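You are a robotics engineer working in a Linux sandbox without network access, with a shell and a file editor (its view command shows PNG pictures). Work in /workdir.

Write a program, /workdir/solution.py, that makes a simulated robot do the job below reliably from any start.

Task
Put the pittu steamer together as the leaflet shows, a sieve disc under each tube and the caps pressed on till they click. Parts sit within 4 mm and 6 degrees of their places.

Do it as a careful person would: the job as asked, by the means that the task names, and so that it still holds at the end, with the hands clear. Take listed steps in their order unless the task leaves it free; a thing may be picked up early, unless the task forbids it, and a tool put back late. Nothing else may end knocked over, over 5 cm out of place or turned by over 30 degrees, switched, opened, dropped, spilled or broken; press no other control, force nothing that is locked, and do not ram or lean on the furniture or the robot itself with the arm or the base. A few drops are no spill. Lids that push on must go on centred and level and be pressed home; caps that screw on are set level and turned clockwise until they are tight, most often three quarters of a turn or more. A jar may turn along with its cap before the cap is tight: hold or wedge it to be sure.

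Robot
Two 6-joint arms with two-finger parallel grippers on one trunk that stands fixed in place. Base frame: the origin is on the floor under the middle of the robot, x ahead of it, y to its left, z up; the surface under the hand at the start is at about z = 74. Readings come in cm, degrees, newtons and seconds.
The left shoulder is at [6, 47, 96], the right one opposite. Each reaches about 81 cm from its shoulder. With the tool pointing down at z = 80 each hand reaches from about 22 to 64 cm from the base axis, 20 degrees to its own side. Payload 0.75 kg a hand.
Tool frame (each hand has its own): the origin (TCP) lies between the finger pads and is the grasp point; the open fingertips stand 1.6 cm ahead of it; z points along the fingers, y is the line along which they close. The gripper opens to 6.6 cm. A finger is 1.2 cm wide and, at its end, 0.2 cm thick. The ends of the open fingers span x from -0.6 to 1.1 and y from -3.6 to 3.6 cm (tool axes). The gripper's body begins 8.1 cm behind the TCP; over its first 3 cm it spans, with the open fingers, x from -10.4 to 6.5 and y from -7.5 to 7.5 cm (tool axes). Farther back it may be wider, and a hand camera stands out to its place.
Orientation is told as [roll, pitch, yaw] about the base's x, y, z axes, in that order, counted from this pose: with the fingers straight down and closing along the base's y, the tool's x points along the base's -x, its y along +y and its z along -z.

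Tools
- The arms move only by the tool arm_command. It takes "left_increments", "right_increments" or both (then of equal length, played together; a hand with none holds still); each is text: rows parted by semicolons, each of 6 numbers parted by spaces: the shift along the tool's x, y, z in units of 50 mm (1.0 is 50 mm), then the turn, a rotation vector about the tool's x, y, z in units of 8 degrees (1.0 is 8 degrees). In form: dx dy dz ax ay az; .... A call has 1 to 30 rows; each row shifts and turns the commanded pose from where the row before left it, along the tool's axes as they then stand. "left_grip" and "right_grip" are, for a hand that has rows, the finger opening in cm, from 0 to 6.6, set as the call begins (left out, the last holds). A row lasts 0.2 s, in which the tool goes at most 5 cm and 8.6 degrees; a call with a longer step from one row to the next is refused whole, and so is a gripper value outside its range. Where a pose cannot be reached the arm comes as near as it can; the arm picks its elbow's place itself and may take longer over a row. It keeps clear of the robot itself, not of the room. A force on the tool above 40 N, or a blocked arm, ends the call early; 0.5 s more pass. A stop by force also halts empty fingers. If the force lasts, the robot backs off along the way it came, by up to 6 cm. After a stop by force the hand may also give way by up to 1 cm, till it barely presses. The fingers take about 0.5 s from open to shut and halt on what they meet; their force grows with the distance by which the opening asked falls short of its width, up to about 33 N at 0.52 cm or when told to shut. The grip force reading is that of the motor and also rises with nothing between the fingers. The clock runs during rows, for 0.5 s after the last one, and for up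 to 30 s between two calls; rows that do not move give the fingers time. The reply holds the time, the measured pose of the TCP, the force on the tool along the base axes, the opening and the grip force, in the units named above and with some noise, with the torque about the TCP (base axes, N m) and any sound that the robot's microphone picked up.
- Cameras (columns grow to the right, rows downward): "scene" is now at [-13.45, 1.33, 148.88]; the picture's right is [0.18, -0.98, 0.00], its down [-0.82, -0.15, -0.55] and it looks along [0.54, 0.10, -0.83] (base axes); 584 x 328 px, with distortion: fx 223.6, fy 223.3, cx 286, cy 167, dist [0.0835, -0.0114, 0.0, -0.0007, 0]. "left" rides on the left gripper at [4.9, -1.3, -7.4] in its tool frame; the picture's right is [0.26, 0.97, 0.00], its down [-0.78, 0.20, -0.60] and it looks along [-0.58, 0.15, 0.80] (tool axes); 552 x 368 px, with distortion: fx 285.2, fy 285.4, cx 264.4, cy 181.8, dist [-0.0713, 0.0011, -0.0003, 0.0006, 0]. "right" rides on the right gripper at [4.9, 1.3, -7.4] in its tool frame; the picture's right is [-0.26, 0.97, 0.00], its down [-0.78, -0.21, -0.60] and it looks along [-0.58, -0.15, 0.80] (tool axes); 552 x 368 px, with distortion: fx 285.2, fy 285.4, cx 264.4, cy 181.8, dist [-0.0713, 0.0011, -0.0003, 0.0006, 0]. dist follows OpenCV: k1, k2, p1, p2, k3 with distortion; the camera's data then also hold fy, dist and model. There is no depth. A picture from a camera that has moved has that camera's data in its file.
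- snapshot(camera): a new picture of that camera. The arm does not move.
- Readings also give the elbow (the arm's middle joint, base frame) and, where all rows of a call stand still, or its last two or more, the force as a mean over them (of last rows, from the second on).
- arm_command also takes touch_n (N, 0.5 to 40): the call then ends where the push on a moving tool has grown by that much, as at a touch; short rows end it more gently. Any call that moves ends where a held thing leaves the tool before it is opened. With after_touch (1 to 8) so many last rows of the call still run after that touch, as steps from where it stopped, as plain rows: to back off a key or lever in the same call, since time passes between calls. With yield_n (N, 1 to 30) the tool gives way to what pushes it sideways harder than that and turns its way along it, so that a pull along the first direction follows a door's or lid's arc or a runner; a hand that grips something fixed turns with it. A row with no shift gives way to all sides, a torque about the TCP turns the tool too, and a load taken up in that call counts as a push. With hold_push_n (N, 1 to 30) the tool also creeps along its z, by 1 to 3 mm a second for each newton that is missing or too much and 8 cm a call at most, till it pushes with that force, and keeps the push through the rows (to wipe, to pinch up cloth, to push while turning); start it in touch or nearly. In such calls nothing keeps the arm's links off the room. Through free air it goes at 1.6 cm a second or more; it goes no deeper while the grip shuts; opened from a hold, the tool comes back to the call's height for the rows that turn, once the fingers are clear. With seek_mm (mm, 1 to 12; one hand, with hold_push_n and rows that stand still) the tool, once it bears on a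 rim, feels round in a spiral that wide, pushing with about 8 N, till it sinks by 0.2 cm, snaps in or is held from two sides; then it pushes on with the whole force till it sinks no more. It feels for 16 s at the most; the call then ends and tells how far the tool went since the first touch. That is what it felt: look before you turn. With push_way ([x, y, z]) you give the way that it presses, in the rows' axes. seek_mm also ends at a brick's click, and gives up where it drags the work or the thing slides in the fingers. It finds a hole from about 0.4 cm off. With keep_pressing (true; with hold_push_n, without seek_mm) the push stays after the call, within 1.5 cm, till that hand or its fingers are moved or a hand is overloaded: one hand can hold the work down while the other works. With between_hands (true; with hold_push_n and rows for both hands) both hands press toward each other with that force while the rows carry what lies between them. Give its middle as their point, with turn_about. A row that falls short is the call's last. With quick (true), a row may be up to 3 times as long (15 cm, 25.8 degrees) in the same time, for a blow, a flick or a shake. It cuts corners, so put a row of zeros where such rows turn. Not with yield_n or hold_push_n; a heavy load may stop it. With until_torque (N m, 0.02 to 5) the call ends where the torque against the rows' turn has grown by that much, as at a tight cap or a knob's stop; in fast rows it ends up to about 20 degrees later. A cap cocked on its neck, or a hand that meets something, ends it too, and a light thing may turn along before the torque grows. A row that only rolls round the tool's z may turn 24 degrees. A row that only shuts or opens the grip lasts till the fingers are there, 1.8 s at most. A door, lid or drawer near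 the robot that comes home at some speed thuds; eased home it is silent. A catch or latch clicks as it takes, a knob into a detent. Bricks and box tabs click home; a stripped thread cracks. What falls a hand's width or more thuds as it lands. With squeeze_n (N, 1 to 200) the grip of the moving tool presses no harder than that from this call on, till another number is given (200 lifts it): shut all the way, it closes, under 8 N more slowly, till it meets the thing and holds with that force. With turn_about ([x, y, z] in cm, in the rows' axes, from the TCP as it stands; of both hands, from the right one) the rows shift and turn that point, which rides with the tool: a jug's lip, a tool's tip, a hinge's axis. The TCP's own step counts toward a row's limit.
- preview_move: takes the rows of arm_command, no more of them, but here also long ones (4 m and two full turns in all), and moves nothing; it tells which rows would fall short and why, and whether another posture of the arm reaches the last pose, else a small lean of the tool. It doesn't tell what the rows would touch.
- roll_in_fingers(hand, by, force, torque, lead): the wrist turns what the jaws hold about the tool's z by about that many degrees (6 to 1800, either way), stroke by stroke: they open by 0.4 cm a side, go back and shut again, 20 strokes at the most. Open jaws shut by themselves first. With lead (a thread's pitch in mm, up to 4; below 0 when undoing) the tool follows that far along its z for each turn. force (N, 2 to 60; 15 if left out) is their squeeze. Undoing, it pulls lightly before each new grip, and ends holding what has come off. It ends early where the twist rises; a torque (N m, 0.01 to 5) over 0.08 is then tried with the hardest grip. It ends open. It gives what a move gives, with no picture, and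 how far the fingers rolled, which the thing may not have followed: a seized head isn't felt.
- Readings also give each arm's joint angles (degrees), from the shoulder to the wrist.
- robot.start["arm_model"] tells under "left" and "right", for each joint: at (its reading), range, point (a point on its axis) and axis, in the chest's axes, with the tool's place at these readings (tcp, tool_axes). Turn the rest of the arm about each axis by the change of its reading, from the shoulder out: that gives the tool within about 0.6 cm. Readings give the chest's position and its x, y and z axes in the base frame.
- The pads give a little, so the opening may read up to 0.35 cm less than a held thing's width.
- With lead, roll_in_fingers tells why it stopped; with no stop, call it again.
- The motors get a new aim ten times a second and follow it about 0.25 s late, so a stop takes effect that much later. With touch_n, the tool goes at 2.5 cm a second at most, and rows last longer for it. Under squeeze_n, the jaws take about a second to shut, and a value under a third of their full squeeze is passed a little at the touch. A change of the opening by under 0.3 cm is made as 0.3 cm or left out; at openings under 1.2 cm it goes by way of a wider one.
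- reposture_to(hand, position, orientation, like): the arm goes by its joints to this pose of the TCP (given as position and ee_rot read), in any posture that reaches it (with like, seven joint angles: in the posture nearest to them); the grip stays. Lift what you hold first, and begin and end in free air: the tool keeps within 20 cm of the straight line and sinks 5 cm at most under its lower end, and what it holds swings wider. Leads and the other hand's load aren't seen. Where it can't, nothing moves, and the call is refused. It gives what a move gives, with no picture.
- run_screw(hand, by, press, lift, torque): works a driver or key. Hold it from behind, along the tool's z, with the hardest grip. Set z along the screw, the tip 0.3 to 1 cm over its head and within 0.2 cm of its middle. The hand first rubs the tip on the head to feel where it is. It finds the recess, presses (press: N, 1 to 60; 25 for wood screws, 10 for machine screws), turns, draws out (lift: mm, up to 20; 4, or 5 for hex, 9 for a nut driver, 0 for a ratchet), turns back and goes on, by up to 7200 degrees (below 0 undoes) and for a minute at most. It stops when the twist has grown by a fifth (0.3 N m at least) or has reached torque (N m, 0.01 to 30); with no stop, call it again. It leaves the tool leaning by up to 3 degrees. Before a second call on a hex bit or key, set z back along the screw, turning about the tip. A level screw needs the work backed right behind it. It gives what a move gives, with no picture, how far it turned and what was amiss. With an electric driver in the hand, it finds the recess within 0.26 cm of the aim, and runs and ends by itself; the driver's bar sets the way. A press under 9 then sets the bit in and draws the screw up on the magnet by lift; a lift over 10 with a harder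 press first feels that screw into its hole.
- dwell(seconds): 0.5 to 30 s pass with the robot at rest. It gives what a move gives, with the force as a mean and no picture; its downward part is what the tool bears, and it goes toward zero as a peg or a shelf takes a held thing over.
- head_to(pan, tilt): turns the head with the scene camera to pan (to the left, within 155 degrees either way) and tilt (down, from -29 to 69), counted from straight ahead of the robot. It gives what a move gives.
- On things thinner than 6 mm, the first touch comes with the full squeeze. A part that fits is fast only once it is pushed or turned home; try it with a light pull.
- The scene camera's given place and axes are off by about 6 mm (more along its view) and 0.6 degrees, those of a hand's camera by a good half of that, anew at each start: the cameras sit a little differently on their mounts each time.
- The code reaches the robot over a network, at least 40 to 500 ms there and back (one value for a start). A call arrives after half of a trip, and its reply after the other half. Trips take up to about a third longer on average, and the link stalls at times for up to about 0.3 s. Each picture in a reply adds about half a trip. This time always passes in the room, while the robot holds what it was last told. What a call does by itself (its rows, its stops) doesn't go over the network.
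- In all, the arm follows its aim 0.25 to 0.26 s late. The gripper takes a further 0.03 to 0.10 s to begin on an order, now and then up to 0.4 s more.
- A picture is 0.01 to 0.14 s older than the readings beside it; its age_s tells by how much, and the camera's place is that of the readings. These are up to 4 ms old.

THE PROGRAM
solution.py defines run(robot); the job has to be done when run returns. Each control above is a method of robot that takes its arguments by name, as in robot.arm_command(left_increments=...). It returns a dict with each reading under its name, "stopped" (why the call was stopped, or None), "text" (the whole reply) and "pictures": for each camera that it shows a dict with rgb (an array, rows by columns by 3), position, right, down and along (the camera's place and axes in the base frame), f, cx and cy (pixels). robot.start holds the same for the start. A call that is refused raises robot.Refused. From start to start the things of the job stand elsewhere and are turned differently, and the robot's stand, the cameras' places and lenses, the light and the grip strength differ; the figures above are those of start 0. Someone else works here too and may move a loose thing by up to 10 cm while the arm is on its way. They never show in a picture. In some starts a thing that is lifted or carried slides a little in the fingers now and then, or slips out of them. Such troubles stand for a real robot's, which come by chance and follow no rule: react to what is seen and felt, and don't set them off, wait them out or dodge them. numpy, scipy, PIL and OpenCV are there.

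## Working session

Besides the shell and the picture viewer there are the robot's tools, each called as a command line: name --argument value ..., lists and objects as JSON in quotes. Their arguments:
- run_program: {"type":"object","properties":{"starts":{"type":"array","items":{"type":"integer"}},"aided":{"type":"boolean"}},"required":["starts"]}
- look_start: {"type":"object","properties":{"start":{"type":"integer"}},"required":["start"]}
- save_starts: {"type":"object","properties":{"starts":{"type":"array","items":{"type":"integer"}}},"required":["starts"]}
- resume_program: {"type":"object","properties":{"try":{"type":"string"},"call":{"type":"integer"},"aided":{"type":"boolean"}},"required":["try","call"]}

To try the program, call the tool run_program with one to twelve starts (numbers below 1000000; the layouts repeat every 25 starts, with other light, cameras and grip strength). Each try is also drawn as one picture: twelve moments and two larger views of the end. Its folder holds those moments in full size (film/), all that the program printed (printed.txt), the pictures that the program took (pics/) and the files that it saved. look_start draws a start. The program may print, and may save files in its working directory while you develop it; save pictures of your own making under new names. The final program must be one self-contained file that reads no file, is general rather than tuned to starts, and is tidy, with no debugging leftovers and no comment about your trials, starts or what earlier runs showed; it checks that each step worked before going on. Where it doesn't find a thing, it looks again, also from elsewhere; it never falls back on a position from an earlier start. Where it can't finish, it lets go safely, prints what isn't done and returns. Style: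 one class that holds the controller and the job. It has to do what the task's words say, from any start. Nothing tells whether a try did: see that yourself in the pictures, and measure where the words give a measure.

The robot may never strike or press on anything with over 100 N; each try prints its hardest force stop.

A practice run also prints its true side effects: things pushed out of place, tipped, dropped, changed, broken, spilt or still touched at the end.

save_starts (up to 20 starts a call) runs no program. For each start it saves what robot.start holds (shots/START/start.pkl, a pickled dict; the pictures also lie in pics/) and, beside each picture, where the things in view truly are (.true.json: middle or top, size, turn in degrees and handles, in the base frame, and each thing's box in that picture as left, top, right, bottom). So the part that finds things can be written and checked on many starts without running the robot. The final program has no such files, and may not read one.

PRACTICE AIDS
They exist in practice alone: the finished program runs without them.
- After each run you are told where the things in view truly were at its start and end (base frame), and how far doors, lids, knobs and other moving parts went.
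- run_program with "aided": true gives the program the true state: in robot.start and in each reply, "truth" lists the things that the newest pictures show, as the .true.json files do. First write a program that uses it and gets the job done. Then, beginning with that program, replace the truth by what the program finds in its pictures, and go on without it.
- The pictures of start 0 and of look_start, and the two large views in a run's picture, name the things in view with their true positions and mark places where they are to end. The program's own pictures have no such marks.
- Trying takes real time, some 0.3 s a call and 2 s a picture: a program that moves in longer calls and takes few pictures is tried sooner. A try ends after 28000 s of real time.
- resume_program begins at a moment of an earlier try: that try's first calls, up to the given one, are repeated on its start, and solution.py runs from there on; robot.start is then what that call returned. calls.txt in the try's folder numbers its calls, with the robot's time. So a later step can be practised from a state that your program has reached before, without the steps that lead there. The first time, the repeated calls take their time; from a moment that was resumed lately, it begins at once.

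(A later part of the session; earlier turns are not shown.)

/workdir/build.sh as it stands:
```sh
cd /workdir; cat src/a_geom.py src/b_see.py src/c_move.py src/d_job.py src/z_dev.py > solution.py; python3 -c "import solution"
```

View /workdir/runs/011_start5/film.png

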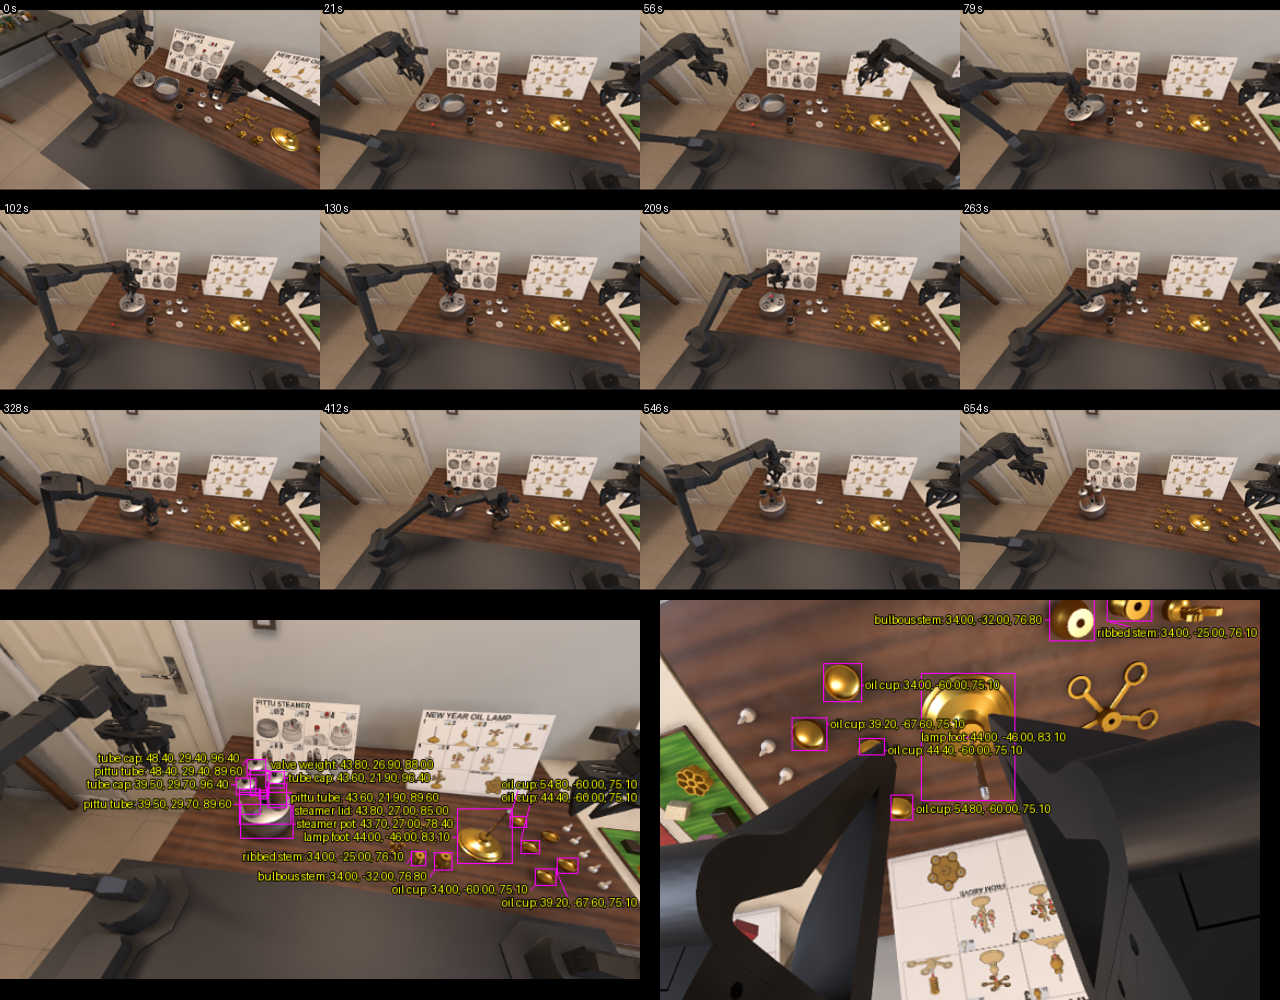

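```bash
cd /workdir; wc -l src/*; cat src/build.sh; cat src/a_geom.py
```

```text
  418 src/a_geom.py
  308 src/b_see.py
  204 src/c_move.py
  183 src/d_job.py
   44 src/z_dev.py
 1157 total
"""Puts the pittu steamer together: lid, valve weight, sieve discs, tubes and caps.

Lengths are in cm, angles in radians, poses are 4 x 4 matrices. One Kalman filter holds the
errors of the arms and cameras together with the poses of the parts; it is fed by fitting the
parts' outlines to the edges in each picture.
"""
from types import SimpleNamespace

import cv2
import numpy as np
from scipy.ndimage import map_coordinates
from scipy.optimize import least_squares
from scipy.spatial.transform import Rotation

DEG = np.pi / 180
TABLE = 74.0
HANDS = ("left", "right")
SIDE = {"left": -1, "right": 1}
SHOULDER = {"left": np.array([6.0, 47.0, 96.0]), "right": np.array([6.0, -47.0, 96.0])}
DOWN = np.diag([-1.0, 1.0, -1.0])
OPEN = 6.6
PINCH = np.array([0.3, 0.0, 1.0])  # middle of the finger pads, tool frame
STICTION = np.array([0.22, 0.62, 0.42, 0.05, 0.08, 0.25]) * DEG  # lag of each joint as it breaks loose
WANDER = np.array([0.06, 0.08, 0.10, 0.20, 0.20, 0.20]) * DEG  # joint errors that change with posture
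GREY, ORANGE, RED = range(3)


# ---------------------------------------------------------------- poses and arm kinematics

def turn(vector):
    return cv2.Rodrigues(np.asarray(vector, float))[0]


def rot_y(angle):
    c, s = np.cos(angle), np.sin(angle)
    return np.array([[c, 0, s], [0, 1, 0], [-s, 0, c]])


def rot_z(angle):
    c, s = np.cos(angle), np.sin(angle)
    return np.array([[c, -s, 0], [s, c, 0], [0, 0, 1]])


def rotvec(matrix):
    return Rotation.from_matrix(matrix).as_rotvec()


def frame(place=(0, 0, 0), axes=np.eye(3)):
    pose = np.eye(4)
    pose[:3, :3], pose[:3, 3] = axes, place
    return pose


def nudge(error, pivot=np.zeros(3)):
    """Pose that shifts by error[:3] and turns by error[3:] about the pivot."""
    axes = turn(error[3:])
    return frame(error[:3] + pivot - axes @ pivot, axes)


def raised(pose, height):
    return frame((0, 0, height)) @ pose


def apply(pose, points):
    return points @ pose[:3, :3].T + pose[:3, 3]


def unit(vectors):
    return vectors / np.maximum(np.linalg.norm(vectors, axis=-1, keepdims=True), 1e-9)


def bearing(hand, place):
    offset = place[:2] - SHOULDER[hand][:2]
    return np.arctan2(offset[1], offset[0])


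def tool_axes(heading, tilt):
    """Fingers pointing down, leaning out toward the heading by tilt, closing level."""
    return rot_z(heading) @ rot_y(-tilt) @ DOWN


def forward(hand, q):
    side = SIDE[hand]
    upper = rot_z(side * q[0]) @ rot_y(q[1])
    fore = upper @ rot_y(q[2])
    axes = fore @ rot_z(side * q[3]) @ rot_y(q[4]) @ rot_z(side * q[5])
    return frame(SHOULDER[hand] + upper @ [5.96, 0, 30] + 30 * fore[:, 2] + 19.97 * axes[:, 2], axes)


def inverse(hand, pose):
    """Joint angles for a tool pose; the arm is stretched where the pose is out of reach."""
    side, upper, crank = SIDE[hand], np.hypot(5.96, 30), np.arctan2(5.96, 30)
    wrist = pose[:3, 3] - 19.97 * pose[:3, 2] - SHOULDER[hand]
    waist = np.arctan2(wrist[1], wrist[0])
    bend = np.arccos(np.clip((wrist @ wrist - upper ** 2 - 900) / (60 * upper), -1, 1))
    shoulder = (np.arctan2(np.hypot(*wrist[:2]), wrist[2]) - crank
                - np.arctan2(30 * np.sin(bend), upper + 30 * np.cos(bend)))
    rest = (rot_z(waist) @ rot_y(shoulder + bend + crank)).T @ pose[:3, :3]
    return np.array([side * waist, shoulder, bend + crank, side * np.arctan2(rest[1, 2], rest[0, 2]),
                     np.arccos(np.clip(rest[2, 2], -1, 1)), side * np.arctan2(rest[2, 1], -rest[2, 0])])


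def jacobian(hand, q, point):
    """Shift of a point of the tool frame for a turn of each joint."""
    place = apply(forward(hand, q), point)
    return np.array([apply(forward(hand, q + 1e-5 * step), point) - place for step in np.eye(6)]).T / 1e-5


# ---------------------------------------------------------------- shapes of the parts

def edge(arc, z, r, sign, layer=GREY, rounding=0.0, at=(0.0, 0.0), thin=0.0, weight=1.0):
    """A circle about the z axis ('all', or its 'near' or 'far' half) or the two 'sides' of a
    cylinder. sign is 1 where the picture's layer falls outward, -1 where it rises."""
    return SimpleNamespace(arc=arc, z=z, r=r, sign=sign, layer=layer, rounding=rounding, at=np.array(at), thin=thin,
                           weight=weight if sign else 0.3)


def rim(z, outer, inner, at=(0.0, 0.0)):
    """The two edges of a thin bright rim."""
    return [edge("all", z, (outer + inner) / 2, sign, at=at, thin=(outer - inner) / 2) for sign in (1, -1)]


SOCKETS = [5.1 * np.array([np.cos(a), np.sin(a)]) for a in np.arange(3) * 120 * DEG]
# solids: upright hollow cylinders (x, y, bottom, top, outer radius, inner radius)
SHAPES = {
    "pot": SimpleNamespace(
        count=1, radius=9.3, height=8.8, face=8.8,
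        edges=rim(8.8, 8.47, 8.18),
        solids=[(0, 0, 0, 8.8, 8.49, 8.16), (0, 0, 1, 7, 9.2, 8.16)]),
    "lid": SimpleNamespace(
        count=1, radius=8.8, height=6.0, face=1.1,
        edges=[edge("all", 1.07, 8.81, 1), edge("near", 1.19, 0.86, -1), edge("far", 4.6, 0.86, -1),
               edge("sides", (1.3, 4.4), 0.86, -1)]
        + [e for at in SOCKETS for e in rim(2.94, 2.8, 2.6, at) + [edge("all", 1.18, 0.63, -1, at=at)]],
        solids=[(0, 0, 0.9, 1.1, 8.8, 0), (0, 0, 1, 4.5, 0.86, 0), (0, 0, 4, 5.9, 0.3, 0)]
        + [(*at, 1, 2.94, 2.82, 2.58) for at in SOCKETS]),
    "valve": SimpleNamespace(
        count=1, radius=1.1, height=2.4, face=1.9,
        edges=[edge("near", 1.42, 1.1, 1, RED), edge("far", 2.4, 1.1, 1, RED, 0.53),
               edge("sides", (1.42, 1.87), 1.1, 1, RED)],
        solids=[(0, 0, 0, 2.1, 1.1, 0)]),
    "disc": SimpleNamespace(
        count=3, radius=2.4, height=2.4, face=0.2,
        edges=[edge("all", 0.2, 2.38, 1), edge("sides", (0.4, 2.1), 0.59, 0),
               edge("far", 2.4, 0.59, 0, rounding=0.1)],
        solids=[(0, 0, 0, 0.2, 2.38, 0), (0, 0, 0, 2.4, 0.59, 0)]),
    "tube": SimpleNamespace(
        count=3, radius=2.65, height=12.5, face=12.5,
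        edges=[*rim(12.5, 2.41, 2.21),
               edge("sides", (9.8, 12.3), 2.42, 0), edge("sides", (3.25, 9.2), 2.58, 1, ORANGE, weight=0.2),
               edge("near", 9.42, 2.4, -1, ORANGE, weight=0.4), edge("near", 3.04, 2.6, 1, ORANGE, weight=0.15),
               edge("near", 0, 2.42, 0), edge("sides", (0.2, 2.6), 2.42, 0)],
        solids=[(0, 0, 0, 12.5, 2.42, 2.19), (0, 0, 3.15, 9.27, 2.58, 2.19)]),
    "cap": SimpleNamespace(
        count=3, radius=2.8, height=3.4, face=1.5,
        edges=[edge("all", 1.44, 2.73, 1), edge("near", 2.28, 0.75, -1),
               edge("far", 3.4, 0.75, -1, rounding=0.22), edge("sides", (2.28, 3.15), 0.75, -1),
               edge("near", 0, 2.75, 0), edge("sides", (0.1, 1.34), 2.75, 0)],
        solids=[(0, 0, 0, 1.44, 2.73, 0), (0, 0, 0, 1.84, 2.0, 0), (0, 0, 0, 2.14, 1.2, 0),
                (0, 0, 0, 3.3, 0.75, 0)]),
}


def outline(edges, eye, scale):
    """Points of the edges as seen from the eye (part frame) at scale pixels to the cm."""
    rows, density = [], scale / 3
    for index, e in enumerate(edges):
        sight = eye[:2] - e.at
        toward, half = np.arctan2(sight[1], sight[0]), np.arccos(min(1.0, e.r / max(np.hypot(*sight), 1e-6)))
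        if e.arc == "sides":
            n = int(np.clip((e.z[1] - e.z[0]) * density * np.hypot(*sight) / np.linalg.norm(eye), 1, 12))
            angle = toward + np.repeat([-half, half], n)
            z = np.tile(e.z[0] + (e.z[1] - e.z[0]) * (np.arange(n) + 0.5) / n, 2)
        else:
            low, high = {"all": (0, 2 * np.pi), "near": (-half, half), "far": (half, 2 * np.pi - half)}[e.arc]
            n = int(np.clip((high - low) * e.r * density, 3, 80))
            angle = toward + low + (high - low) * (np.arange(n) + 0.5) / n
            z = np.full(n, e.z - e.rounding)
        out = np.c_[np.cos(angle), np.sin(angle), 0 * z]
        points = np.c_[e.at + (e.r - e.rounding) * out[:, :2], z]
        along = np.tile([0, 0, 1.0], (len(z), 1)) if e.arc == "sides" else np.c_[-out[:, 1], out[:, 0], 0 * z]
        normal = unit(np.cross(along, eye - points))
        out[:, 2] = {"far": 1, "near": -1}.get(e.arc, 0)
        normal *= np.sign((normal * out).sum(1))[:, None]
        if e.thin:  # blur pushes the two edges of a thin rim apart
            points += e.sign * normal * np.cbrt((e.thin * (normal * out).sum(1)) ** 3 + (1.3 / scale) ** 3)[:, None]
        rows.append(np.c_[points + e.rounding * normal, normal, np.tile([e.sign, e.layer, index], (len(z), 1))])
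    rows = np.vstack(rows)
    return rows[:, :3], rows[:, 3:6], *rows[:, 6:].T.astype(int)


def hidden(points, eye, solids, margin=0.06):
    """Which of the points the solids hide from the eye (all in one frame)."""
    ray = eye - points
    rise = np.where(abs(ray[:, 2]) < 1e-6, 1e-6, ray[:, 2])
    covered = np.zeros(len(points), bool)
    for x, y, bottom, top, outer, inner in solids:
        enter, leave = np.sort(np.clip((np.c_[bottom + margin, top - margin] - points[:, 2:]) / rise[:, None], 0, 1)).T
        start = points[:, :2] - (x, y)
        nearest = np.clip(-(start * ray[:, :2]).sum(1) / np.maximum((ray[:, :2] ** 2).sum(1), 1e-9), enter, leave)
        least, first, last = (np.hypot(*(start + t[:, None] * ray[:, :2]).T) for t in (nearest, enter, leave))
        covered |= (leave > enter) & (least < outer - margin) & (np.maximum(first, last) > inner + margin * (inner > 0))
    return covered


# ---------------------------------------------------------------- pictures

def lens_of(picture):
    return SimpleNamespace(f=np.array([picture["f"], picture["fy"]]), c=np.array([picture["cx"], picture["cy"]]),
                           dist=np.array(picture["dist"], float), size=np.array(picture["rgb"].shape[1::-1]))


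def project(lens, camera, points):
    """Pixels of the points; far outside the picture for points that the lens cannot see."""
    local = (points - camera[:3, 3]) @ camera[:3, :3]
    depth = np.maximum(local[..., 2], 0.01)
    x, y = local[..., 0] / depth, local[..., 1] / depth
    r = np.minimum(x * x + y * y, 3)
    k1, k2, p1, p2 = lens.dist[:4]
    scale = 1 + k1 * r + k2 * r * r
    bent = [x * scale + np.clip(2 * p1 * x * y + p2 * (r + 2 * x * x), -0.1, 0.1),
            y * scale + np.clip(p1 * (r + 2 * y * y) + 2 * p2 * x * y, -0.1, 0.1)]
    return np.stack(bent, -1) * lens.f + lens.c


def project_edges(lens, camera, points, normals):
    """Pixels of edge points, and the outward normals of the edges in the picture."""
    pixels = project(lens, camera, points)
    along = project(lens, camera, points + 0.01 * unit(np.cross(normals, camera[:3, 3] - points))) - pixels
    return pixels, unit(np.stack([along[..., 1], -along[..., 0]], -1))


def sight_lines(lens, camera, pixels):
    matrix = np.array([[lens.f[0], 0, lens.c[0]], [0, lens.f[1], lens.c[1]], [0, 0, 1]])
    flat = cv2.undistortPoints(pixels.astype(float)[:, None], matrix, lens.dist)[:, 0]
    return np.c_[flat, np.ones(len(flat))] @ camera[:3, :3].T


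def lookup(image, pixels, *planes):
    """Values at the nearest pixels; pixels outside the image give those of its border."""
    column, row = np.moveaxis(np.clip(pixels + 0.5, 0, np.array(image.shape[:-3:-1]) - 1).astype(int), -1, 0)
    return image[(*planes, row, column)]


def layers_of(rgb):
    red, green, blue = cv2.split(cv2.GaussianBlur(rgb.astype(np.float32), (0, 0), 0.7))
    return np.array([(green + 2 * blue) / 450, 2 * (red - blue) / (red + blue + 30),
                     2 * (red - green) / (red + green + 30)])


def wood_of(layers, clear):
    """Where the picture has the colour of the table top."""
    red = cv2.GaussianBlur(layers[RED], (0, 0), 1.2)
    yellow = cv2.GaussianBlur(layers[ORANGE], (0, 0), 1.2) - 1.4 * red
    brown = clear & (red > 0.24)
    if not brown.any():
        return brown
    return clear & (red > 0.56 * np.median(red[brown])) & (yellow < np.median(yellow[brown]) + 0.14)


def slopes_of(layers):
    """Gradients of the layers (x, y), saturating toward unit length."""
    dy, dx = np.gradient([1.5 * np.sqrt(layers[GREY]), *layers[1:]], axis=(1, 2))
    return np.array([dx, dy]) / np.sqrt(dx * dx + dy * dy + 0.025 ** 2)


def edge_maps(slopes, clear):
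    """For each layer and each of 12 directions: is there an edge within some 3 pixels? (half size)"""
    maps = []
    for dx, dy in slopes.swapaxes(0, 1) * clear:
        for angle in np.arange(12) * 30 * DEG:
            match = np.maximum(dx * np.float32(np.cos(angle)) + dy * np.float32(np.sin(angle)), 0) ** 4
            maps.append(cv2.GaussianBlur(cv2.dilate(match, np.ones((3, 3)))[::2, ::2], (0, 0), 0.8))
    maps = np.array(maps)
    maps[:, [0, -1]] = maps[:, :, [0, -1]] = 0
    return maps


def edge_plane(normals, sign, layer):
    angle = np.arctan2(-sign * normals[..., 1], -sign * normals[..., 0])
    return layer * 12 + np.round(angle / (30 * DEG)).astype(int) % 12


def find_edges(layers, pixels, normals, sign, layer, reach, bias=1.0):
    """Offset and contrast of the best edge within reach along each normal."""
    offsets = np.arange(-reach - 1.5, reach + 1.51, 0.5)
    probes = pixels[:, None] + offsets[:, None] * normals[:, None]
    values = map_coordinates(layers, [np.repeat(layer[:, None], len(offsets), 1), probes[..., 1], probes[..., 0]],
                             order=1, mode="nearest")
    fall, offsets = values[:, :-4] - values[:, 4:], offsets[2:-2]
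    fall = np.where(sign[:, None] == 0, abs(fall), sign[:, None] * fall)
    left, middle, right = fall[:, :-2], fall[:, 1:-1], fall[:, 2:]
    peaks = np.where((middle >= right) & (middle > left), np.maximum(middle, 0), 0)
    best = np.arange(len(pixels)), (np.sqrt(peaks) * np.exp(-bias * (offsets[1:-1] / reach) ** 2)).argmax(1)
    bend = np.minimum(left[best] - 2 * middle[best] + right[best], -1e-9)
    return offsets[1:-1][best[1]] + np.clip(0.25 * (left[best] - right[best]) / bend, -0.5, 0.5), peaks[best]


def nominal_mount(hand):
    along = unit(np.array([-0.5765, -0.1525 * SIDE[hand], 0.8027]))
    down = unit(np.cross(along, [-0.2557 * SIDE[hand], 0.9668, 0]))
    return frame((4.85, 1.27 * SIDE[hand], -7.42), np.c_[np.cross(down, along), down, along])


def fit_mount(hand, pictures, width):
    """Pose of a hand's camera in the tool frame, from the edges of the open fingers."""
    lens, nominal = lens_of(pictures[0]), nominal_mount(hand)
    light = np.mean([picture["rgb"].max(2) for picture in pictures], 0)
    layers = np.log(cv2.GaussianBlur(light, (0, 0), 0.7) + 30)[None]
    back, across = np.linspace(0.3, 4, 16)[:, None], np.linspace(0.2, 0.8, 8)[:, None]
    lines = [((-0.143, 0, 1.516) + back * (-0.352, 0.095, -1), (-1, -1, 0)),
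             ((-0.143, 0, 1.516) + across * (0.969, 0, 0), (0, -1, 1)),
             ((0.826, 0.226, 1.516) + 0.8 * back * (0.201, 0.433, -1), (1, 1, 0))]
    points, normals = [], []
    for mirror in ((1, 1, 1), (1, -1, 1)):
        for line, out in lines:
            points.append((line + (0, width / 2, 0)) * mirror)
            normal = unit(np.cross(points[-1][1] - points[-1][0], nominal[:3, 3] - points[-1]))
            normals.append(normal * np.sign(normal @ np.multiply(out, mirror))[:, None])
    points, normals = np.vstack(points), np.vstack(normals)
    error, zero = np.zeros(6), np.zeros(len(points), int)
    for reach in (40, 30, 20, 12, 8, 5, 3, 2, 2):
        pixels, out = project_edges(lens, nominal @ nudge(error), points, normals)
        offset, contrast = find_edges(layers, pixels, out, zero, zero, reach, bias=0)

        def misfit(e):
            shift = ((project(lens, nominal @ nudge(e), points) - pixels) * out).sum(1)
            return np.r_[(shift - offset) * np.clip(contrast / 0.25, 0, 1), e[:3] / 0.3, e[3:] / (0.1 * DEG)]

        error = least_squares(misfit, error, loss="soft_l1", f_scale=max(0.5, reach / 6),
                              x_scale=[1, 1, 1, DEG, DEG, DEG]).x
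    return nominal @ nudge(error)


def finger_mask(lens, mount, width):
    mask = np.zeros(lens.size[::-1], np.uint8)
    for side in (-1, 1):
        corners = np.array([(x, side * (width / 2 + y), 1.55 - t) for t in np.linspace(0, 7, 12)
                            for x in (-0.15 - 0.352 * t, 0.83 + 0.21 * t) for y in (0.09 * t, 0.23 + 0.44 * min(t, 5.5))])
        cv2.fillConvexPoly(mask, cv2.convexHull(np.int32(np.clip(project(lens, mount, corners), -2000, 2000))), 1)
    return cv2.dilate(mask, cv2.getStructuringElement(cv2.MORPH_ELLIPSE, (11, 11))) > 0


# ---------------------------------------------------------------- the hand among the things

# How each kind is handled. tip: height of the fingertips over its foot; width: where it is held;
# gap: opening to come and go with; depth: how far it sinks into its seat; tilt: most lean of the
# tool at the seat; standoff: how far short of the seat the camera sees past it.
HANDLING = {
    "lid": SimpleNamespace(tip=3.1, width=1.7, gap=3.6, depth=1.0, tilt=45, standoff=11),
    "valve": SimpleNamespace(tip=0.8, width=2.2, gap=4.2, depth=1.4, tilt=35, standoff=2),
    "disc": SimpleNamespace(tip=1.0, width=1.2, gap=3.0, depth=1.8, tilt=20, standoff=3),
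    "tube": SimpleNamespace(tip=9.9, width=4.8, gap=OPEN, depth=1.6, tilt=15, standoff=6),
    "cap": SimpleNamespace(tip=2.42, width=1.5, gap=3.4, depth=1.2, tilt=20, standoff=4),
}
SWINGS = np.array([-90, -65, -45, -30, -15, 0, 15, 30, 45, 65, 90]) * DEG  # tool's heading off the arm's


def box(xs, ys, zs):
    return np.stack(np.meshgrid(xs, ys, zs), -1).reshape(-1, 3)


def hand_points(hand, width):
    """Points on the outside of a gripper, tool frame."""
    fingers = [(x, side * (width / 2 + 0.23 + 0.43 * min(t, 5.5)), 1.5 - t) for side in (-1, 1)
               for t in (0, 1.2, 2.5, 4, 5.5, 7.5) for x in (-0.15 - 0.35 * t, 0.83 + 0.2 * t)]
    return np.vstack([fingers, box((3.3, 6.4), 1.27 * SIDE[hand] + np.array([-1.5, 1.5]), (-5.9, -9)),
                      box((-3.5, 0, 3.5), np.linspace(-7.5, 7.5, 7), (-8.1, -11)),
                      box((-10.4, -7), (-2.3, 0, 2.3), (-8.1, -13)), box((-4, 0, 4), (-3, 3), (-14, -18, -22))])


def forearm_points(hand, q):
    upper = rot_z(SIDE[hand] * q[0]) @ rot_y(q[1])
    return apply(frame(SHOULDER[hand] + upper @ [5.96, 0, 30], upper @ rot_y(q[2])),
                 box((3.5,), (-3, 0, 3), np.linspace(6, 30, 7)))


def within_limits(q, margin=0.0):
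    return (q[1] < (68 - margin) * DEG and q[2] > (23 + 2 * margin) * DEG and 12 * DEG < q[4] < 122 * DEG
            and abs(q[3]) < 100 * DEG and abs(q[5]) < 170 * DEG)


def clearance(points, columns):
    """Least distance from the points to upright columns (x, y, radius, top)."""
    across = np.hypot(points[:, :1] - columns[:, 0], points[:, 1:2] - columns[:, 1]) - columns[:, 2]
    return np.maximum(across, points[:, 2:] - columns[:, 3]).min(initial=20)


def sweep(hand, start, end):
    """Poses from start to end, round the shoulder, easing in and out."""
    ends = []
    for pose in (start, end):
        heading = bearing(hand, pose[:3, 3])
        ends.append((heading, frame(axes=rot_z(-heading)) @ frame(-SHOULDER[hand]) @ pose))
    (first, near), (last, far) = ends
    twist = rotvec(near[:3, :3].T @ far[:3, :3])
    length = np.hypot(np.linalg.norm(far[:3, 3] - near[:3, 3]), (last - first) * max(near[0, 3], far[0, 3]))
    count = 2 + int(max(length / 2.6, (np.linalg.norm(twist) + abs(last - first)) / (4.6 * DEG)))
    return [frame(SHOULDER[hand], rot_z(first + t * (last - first)))
            @ frame(near[:3, 3] + t * (far[:3, 3] - near[:3, 3]), near[:3, :3] @ turn(t * twist))
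            for t in (1 - np.cos(np.pi * np.arange(1, count + 1) / count)) / 2]


def grasp_pose(kind, place, heading, tilt):
    axes = tool_axes(heading, tilt)
    height = HANDLING[kind].tip + 0.52 * (np.cos(tilt) + np.sin(tilt))
    return frame(place + (0, 0, height) - axes @ PINCH, axes)


def backed(pose, distance):
    return pose @ frame((0, 0, -distance))


# Stations for looking: bearing (degrees), reach, height, swing of the tool (degrees).
PARK = (0, 26, 108, 0)
STATIONS = {"left": [(38, 28, 108, 0), (15, 30, 108, 10), (18, 48, 104, -15), (38, 50, 104, 0), (58, 48, 104, 20),
                     (60, 30, 108, -20)],
            "right": [(58, 32, 108, -10), (58, 50, 104, 20), (40, 50, 104, 0), (25, 46, 104, 10), (35, 28, 108, 10)]}cat: src/build.sh: No such file or directory
```

```bash
cd /workdir; cat src/b_see.py
```

```text
class SteamerJob:
    """The controller (filter, camera fits, arm moves, planning) and the job itself."""

    # Filter states. An arm: joint offsets 0-5, wandering offsets 6-11, base shift 12-14,
    # sag 15-16, camera mount 17-22. The scene camera and each part: shift and turn.
    FIRST = {"left": 0, "right": 23, "scene": 46}
    ARM_SIGMA = np.r_[[3 * DEG] * 6, WANDER, [0.4] * 3, [0.3 * DEG] * 2, [0.02] * 3, [0.35 * DEG] * 3]

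    def __init__(self, robot):
        self.robot, self.reading = robot, robot.start
        self.random = np.random.default_rng(0)
        kinds = [kind for kind, shape in SHAPES.items() for _ in range(shape.count)]
        self.parts = [SimpleNamespace(kind=kind, shape=SHAPES[kind], states=np.arange(6) + 52 + 6 * n, parent=None,
                                      base=None, pivot=np.zeros(3), lost=True, seen=False, done=False)
                      for n, kind in enumerate(kinds)]
        self.pot, self.lid, self.valve = self.parts[:3]
        self.x = np.zeros(52 + 6 * len(kinds))
        self.cov = np.diag(np.r_[self.ARM_SIGMA, self.ARM_SIGMA, np.zeros(len(self.x) - 46)] ** 2)
        self.q = {hand: self.read_joints(hand) for hand in HANDS}
        self.lag = {hand: np.zeros(6) for hand in HANDS}
        self.mount = {hand: nominal_mount(hand) for hand in HANDS}
        self.scene_camera = self.hand = None
        self.clutter, self.spots = [], []

    # ------------------------------------------------------------ filter

    def read_joints(self, hand):
        axes = Rotation.from_euler("xyz", self.reading[hand + "_ee_rot"], degrees=True).as_matrix() @ DOWN
        return inverse(hand, frame(self.reading[hand + "_position"], axes))

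    def joint_errors(self, hand, q, x):
        own = x[self.FIRST[hand]:]
        return own[:6] + own[6:12] + np.r_[0, own[15] * np.sin(q[1]), own[16] * np.sin(q[1] + q[2]), 0, 0, 0]

    def pose(self, thing, x=None):
        """Estimated true pose of a part, of a hand's tool, or of the base frame (None)."""
        x = self.x if x is None else x
        if thing is None:
            return np.eye(4)
        if thing in HANDS:
            q = self.q[thing]
            return frame(x[self.FIRST[thing]:][12:15]) @ forward(thing, q + self.joint_errors(thing, q, x))
        return self.pose(thing.parent, x) @ thing.base @ nudge(x[thing.states], thing.pivot)

    def place(self, thing):
        return self.pose(thing)[:3, 3]

    def camera_pose(self, camera, x=None):
        own = (self.x if x is None else x)[self.FIRST[camera]:]
        if camera == "scene":
            return self.scene_camera @ nudge(own[:6])
        return self.pose(camera, x) @ nudge(own[17:23], PINCH) @ self.mount[camera]

    def states_of(self, thing):
        if thing is None:
            return []
        if isinstance(thing, str):
            return list(range(self.FIRST[thing], self.FIRST[thing] + (6 if thing == "scene" else 23)))
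        return list(thing.states) + self.states_of(thing.parent)

    def sensitivity(self, pose_of, thing):
        """How a pose moves with each state: shift of the base frame's origin, then turn."""
        back, result = np.linalg.inv(pose_of(thing, self.x)), np.zeros((6, len(self.x)))
        for state in self.states_of(thing):
            x = self.x.copy()
            x[state] += 1e-5
            change = pose_of(thing, x) @ back
            result[:, state] = np.r_[change[:3, 3], change[2, 1], change[0, 2], change[1, 0]] / 1e-5
        return result

    def forget(self, states, sigma):
        self.x[states] = self.cov[states] = self.cov[:, states] = 0
        self.cov[states, states] = np.square(sigma)

    def attach(self, part, parent, pose, sigma, pivot=0.0):
        """Starts a part's estimate anew; sigma: across, up, tilt and turn (degrees)."""
        part.base = np.linalg.inv(self.pose(parent)) @ pose
        part.parent, part.pivot, part.lost = parent, np.array([0, 0, pivot]), False
        self.forget(part.states, np.repeat(sigma, [2, 1, 2, 1]) * np.repeat([1, DEG], 3))

    def loosen(self, part, sigma):
        self.cov[part.states, part.states] += (np.repeat(sigma, [2, 1, 2, 1]) * np.repeat([1, DEG], 3)) ** 2

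    def take_reading(self, reply):
        """Notes where the arms are now; the wandering errors fade as an arm moves."""
        self.reading = reply
        for hand in HANDS:
            q, states = self.read_joints(hand), self.FIRST[hand] + np.arange(6, 12)
            keep = np.exp(-abs(q - self.q[hand]).max() / (40 * DEG))
            self.x[states] *= keep
            self.cov[states] *= keep
            self.cov[:, states] *= keep
            self.cov[states, states] += WANDER ** 2 * (1 - keep ** 2)
            self.q[hand] = q

    # ------------------------------------------------------------ seeing

    def take_view(self, camera):
        picture = self.robot.snapshot(camera=camera)["pictures"][camera]
        lens, layers = lens_of(picture), layers_of(picture["rgb"])
        clear = np.ones(lens.size[::-1], bool)
        if camera == "scene":
            axes = Rotation.from_matrix(np.c_[picture["right"], picture["down"], picture["along"]]).as_matrix()
            self.scene_camera = frame(picture["position"], axes)
            self.forget(self.states_of("scene"), [0.6, 0.6, 0.9] + [0.6 * DEG] * 3)
        else:
            clear = ~finger_mask(lens, self.mount[camera], self.reading[camera + "_width"])
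        clear[:3] = clear[-3:] = clear[:, :3] = clear[:, -3:] = False
        slopes = slopes_of(layers)
        return SimpleNamespace(camera=camera, lens=lens, rgb=picture["rgb"], layers=layers, slopes=slopes,
                               clear=clear, maps=edge_maps(slopes, clear), wood=wood_of(layers, clear))

    def covered(self, points, eye):
        result = np.zeros(len(points), bool)
        for part in self.parts:
            if not part.lost:
                back = np.linalg.inv(self.pose(part))
                result |= hidden(apply(back, points), apply(back, eye), part.shape.solids)
        return result

    def expect(self, view, part):
        """The edge points of a part that should show in the view."""
        camera, pose = self.camera_pose(view.camera), self.pose(part)
        eye = apply(np.linalg.inv(pose), camera[:3, 3])
        scale = view.lens.f[0] / np.linalg.norm(eye - (0, 0, part.shape.face))
        points, normals, sign, layer, index = outline(part.shape.edges, eye, scale)
        points, normals = apply(pose, points), normals @ pose[:3, :3].T
        pixels, out = project_edges(view.lens, camera, points, normals)
        shown = lookup(view.clear, pixels)
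        if shown.any():
            shown[shown] = ~self.covered(points[shown], camera[:3, 3])
        weight = np.array([e.weight for e in part.shape.edges])[index]
        return SimpleNamespace(points=points[shown], pixels=pixels[shown], out=out[shown], sign=sign[shown],
                               layer=layer[shown], index=index[shown], weight=weight[shown],
                               share=np.average(shown, weights=weight * abs(sign)), count=(weight * abs(sign))[shown].sum())

    def edge_rows(self, view, seen):
        """How far each edge point moves along its normal with a shift and turn of the part."""
        camera = self.camera_pose(view.camera)
        moved = project(view.lens, camera, seen.points + 1e-3 * np.eye(3)[:, None])
        gain = ((moved - seen.pixels) * seen.out).sum(-1).T / 1e-3
        return np.c_[gain, np.cross(seen.points, gain)]

    def match(self, view, part):
        """Share of the part's expected edges that the picture shows; None if too little is in view."""
        seen = self.expect(view, part)
        if seen.count < 10:
            return None, seen
        slope = np.array([map_coordinates(s, [seen.layer, *seen.pixels.T[::-1]], order=1) for s in view.slopes]).T
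        agree = np.clip((-seen.sign * (slope * seen.out).sum(1) - 0.3) / 0.4, 0, 1)
        offset, _ = find_edges(view.layers, seen.pixels, seen.out, seen.sign, seen.layer, 3)
        seen.hit, seen.offset, seen.agree = agree * np.clip(2 - abs(offset), 0, 1), offset, agree
        return np.average(seen.hit, weights=seen.weight * abs(seen.sign)), seen

    def search(self, view, parts, states=None):
        """The best of many guessed changes of state, drawn from the spread of the camera's states
        (or of the given ones)."""
        seen = [self.expect(view, part) for part in parts]
        points, pixels, out, sign, layer = (np.concatenate([getattr(s, name)[s.sign != 0] for s in seen])
                                            for name in ("points", "pixels", "out", "sign", "layer"))
        if len(points) < 10:
            return 0
        gain = self.sensitivity(self.pose, parts[0]) - self.sensitivity(self.camera_pose, view.camera)
        cov = self.cov
        if states is not None:
            rest = np.setdiff1d(np.flatnonzero(abs(gain).max(0) * np.diag(cov)), states)
            cov, own = np.zeros_like(cov), cov[states][:, rest]
            cov[np.ix_(states, states)] = (self.cov[states][:, states]
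                                           - own @ np.linalg.solve(self.cov[rest][:, rest], own.T))
        values, axes = np.linalg.eigh(gain @ cov @ gain.T)
        spread = axes * np.sqrt(np.maximum(values, 1e-14))
        some = slice(None, None, 1 + len(points) // 150)
        points, planes = points[some], edge_plane(out, sign, layer)[some]
        camera = self.camera_pose(view.camera)
        moves = spread[:3].T[:, None] + np.cross(spread[3:].T[:, None], points)
        reach = np.abs(project(view.lens, camera, points + moves) - pixels[some]).max(2).mean(1).max()
        if reach < 1.5:
            return 0
        guesses = self.random.normal(size=(int(np.clip(15 * reach ** 2, 400, 8000)), 6)) * 1.2
        guesses[0] = 0
        for width in 0.45 * 0.7 ** np.arange(7):
            trial = project(view.lens, camera, points + np.tensordot(guesses, moves, 1))
            scores = lookup(view.maps, trial / 2, planes).mean(1) - 0.002 * (guesses ** 2).sum(1)
            best = guesses[np.argsort(-scores)[:25]]
            guesses = np.vstack([best, np.repeat(best, 24, 0) + self.random.normal(size=(600, 6)) * width])
        return cov @ gain.T @ (axes / np.sqrt(np.maximum(values, 1e-14))) @ best[0]

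    def fit(self, view, parts, start=None):
        """Iterated Kalman update from the parts' edges, beginning at an offset from the estimate."""
        prior, cov = self.x.copy(), self.cov
        if start is not None:
            self.x = prior + start
        camera_gain = self.sensitivity(self.camera_pose, view.camera)
        gains = [self.sensitivity(self.pose, part) - camera_gain for part in parts]
        for reach in (6, 4, 3, 2, 2):
            info, pull = np.zeros_like(cov), np.zeros_like(prior)
            for part, gain in zip(parts, gains):
                seen = self.expect(view, part)
                if not seen.count:
                    continue
                offset, contrast = find_edges(view.layers, seen.pixels, seen.out, seen.sign, seen.layer, reach)
                weight = seen.weight * np.clip((contrast - 0.02) / 0.1, 0, 1) / (1 + (3 * offset / reach) ** 2) / 1.5 ** 2
                rows = self.edge_rows(view, seen)
                info += gain.T @ (rows.T * weight @ rows) @ gain
                pull += gain.T @ (rows.T @ (weight * offset))
            cov = np.linalg.solve(np.eye(len(prior)) + self.cov @ info, self.cov)
            self.x = prior + cov @ (pull + info @ (self.x - prior))
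        self.cov = (cov + cov.T) / 2

    def candidates(self, view, kind):
        """Likely places on the table for a part of this kind, best first."""
        shape, camera = SHAPES[kind], self.camera_pose(view.camera)
        eye, stride = camera[:3, 3], 2 if view.camera == "scene" else 3
        rays = sight_lines(view.lens, camera, np.argwhere(view.clear[::stride, ::stride])[:, ::-1] * stride)
        rays = rays[rays[:, 2] < -0.3]
        places = eye + rays * ((TABLE + shape.face - eye[2]) / rays[:, 2:]) - (0, 0, shape.face)
        places = places[(places[:, 0] > 15) & (places[:, 0] < 82) & (abs(places[:, 1] - 5) < 62)]
        for part in self.parts:
            if not part.lost and part.parent is None:
                gap = np.hypot(*(places - self.place(part))[:, :2].T)
                places = places[gap > 0.8 * part.shape.radius + 0.5 * shape.radius]
        if not len(places):
            return []
        sight = eye - places
        typical = np.array([np.median(np.hypot(*sight[:, :2].T)) + shape.radius, 0, sight[0, 2]])
        edges = [e for e in shape.edges if e.sign and not e.at.any()]
        points, normals, sign, layer, _ = outline(edges, typical, view.lens.f[0] / np.linalg.norm(typical))
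        some = np.linspace(0, len(points) - 1, min(40, len(points))).astype(int)
        facing = unit(sight[:, None, :2]) @ (1, 1j)

        def face_eye(vectors):
            flat = facing * (vectors[some, 0] + 1j * vectors[some, 1])
            return np.stack([flat.real, flat.imag, vectors[some, 2] + 0 * flat.real], -1)

        pixels, out = project_edges(view.lens, camera, places[:, None] + face_eye(points), face_eye(normals))
        scores = (lookup(view.maps, pixels / 2, edge_plane(out, sign[some], layer[some])).sum(1)
                  / np.maximum(lookup(view.clear, pixels).sum(1), 0.7 * len(some)))
        found = []
        while len(found) < shape.count + 2 and scores.max() > 0.3:
            found.append(places[scores.argmax()])
            scores[np.hypot(*(places - found[-1])[:, :2].T) < max(shape.radius, 2)] = 0
        return found

    def try_place(self, view, part, place):
        """Match of a part stood on the table at this place, with the state that goes with it."""
        saved, results = (self.x, self.cov, vars(part).copy()), []
        for heading in np.arange(0, 120, 12) * DEG if part is self.lid else [0]:
            self.x, self.cov = saved[0].copy(), saved[1].copy()
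            self.attach(part, None, frame(place, rot_z(heading)), (1.0, 0.03, 0.2, 10 * (part is self.lid)))
            self.fit(view, [part])
            score, seen = self.match(view, part)
            results.append(((score or 0) * (seen.share > 0.5), self.x, self.cov, vars(part).copy()))
        self.x, self.cov = saved[:2]
        vars(part).update(saved[2])
        return max(results, key=lambda result: result[0])

    def discover(self, view, kind):
        """Looks over the table for the lost parts of this kind."""
        lost = [part for part in self.parts if part.kind == kind and part.lost]
        for place in self.candidates(view, kind) if lost else []:
            part = min(lost, key=lambda p: 15 if p.base is None else np.linalg.norm(self.place(p) - place))
            score, *state = self.try_place(view, part, place)
            self.note("try", kind, place, score)
            if score > (0.8 if kind in ('valve','disc','cap') else 0.55):
                self.x, self.cov = state[:2]
                vars(part).update(state[2], seen=True)
                lost = [p for p in lost if p is not part]
            if not lost:
                break

    def look(self, camera):
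        """Takes a picture and updates all that it shows."""
        view = self.take_view(camera)
        known = [part for part in self.parts if not part.lost]
        prior = self.x.copy(), self.cov.copy()
        start = np.zeros_like(self.x)
        resting = [part for part in known if part.parent is None]
        if resting and camera != "scene":
            start += self.search(view, resting)
        self.x = prior[0] + start
        shown = [part for part in known if self.expect(view, part).count >= 10]
        for part in shown:
            self.x = prior[0] + start
            start += self.search(view, [part], part.states)
        for part in self.parts:
            part.seen = False
        while shown:
            self.x, self.cov = prior[0].copy(), prior[1].copy()
            self.fit(view, shown, start)
            matches = [self.match(view, part) for part in shown]
            self.note("fit", [(p.kind, m[0], m[1].share) for p, m in zip(shown, matches)])
            for part, (score, seen) in zip(shown, matches):
                part.seen = (score or 0) > 0.45
                part.lost = score is not None and score < 0.3 and seen.share > 0.5 and part.parent is None
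            if all(part.seen for part in shown):
                break
            shown = [part for part in shown if part.seen]
        else:
            self.x, self.cov = prior
        if shown or camera == "scene":
            for kind in ("pot", "lid") if camera == "scene" else SHAPES:
                self.discover(view, kind)
        return view

    def note(self, *a):
        pass
```

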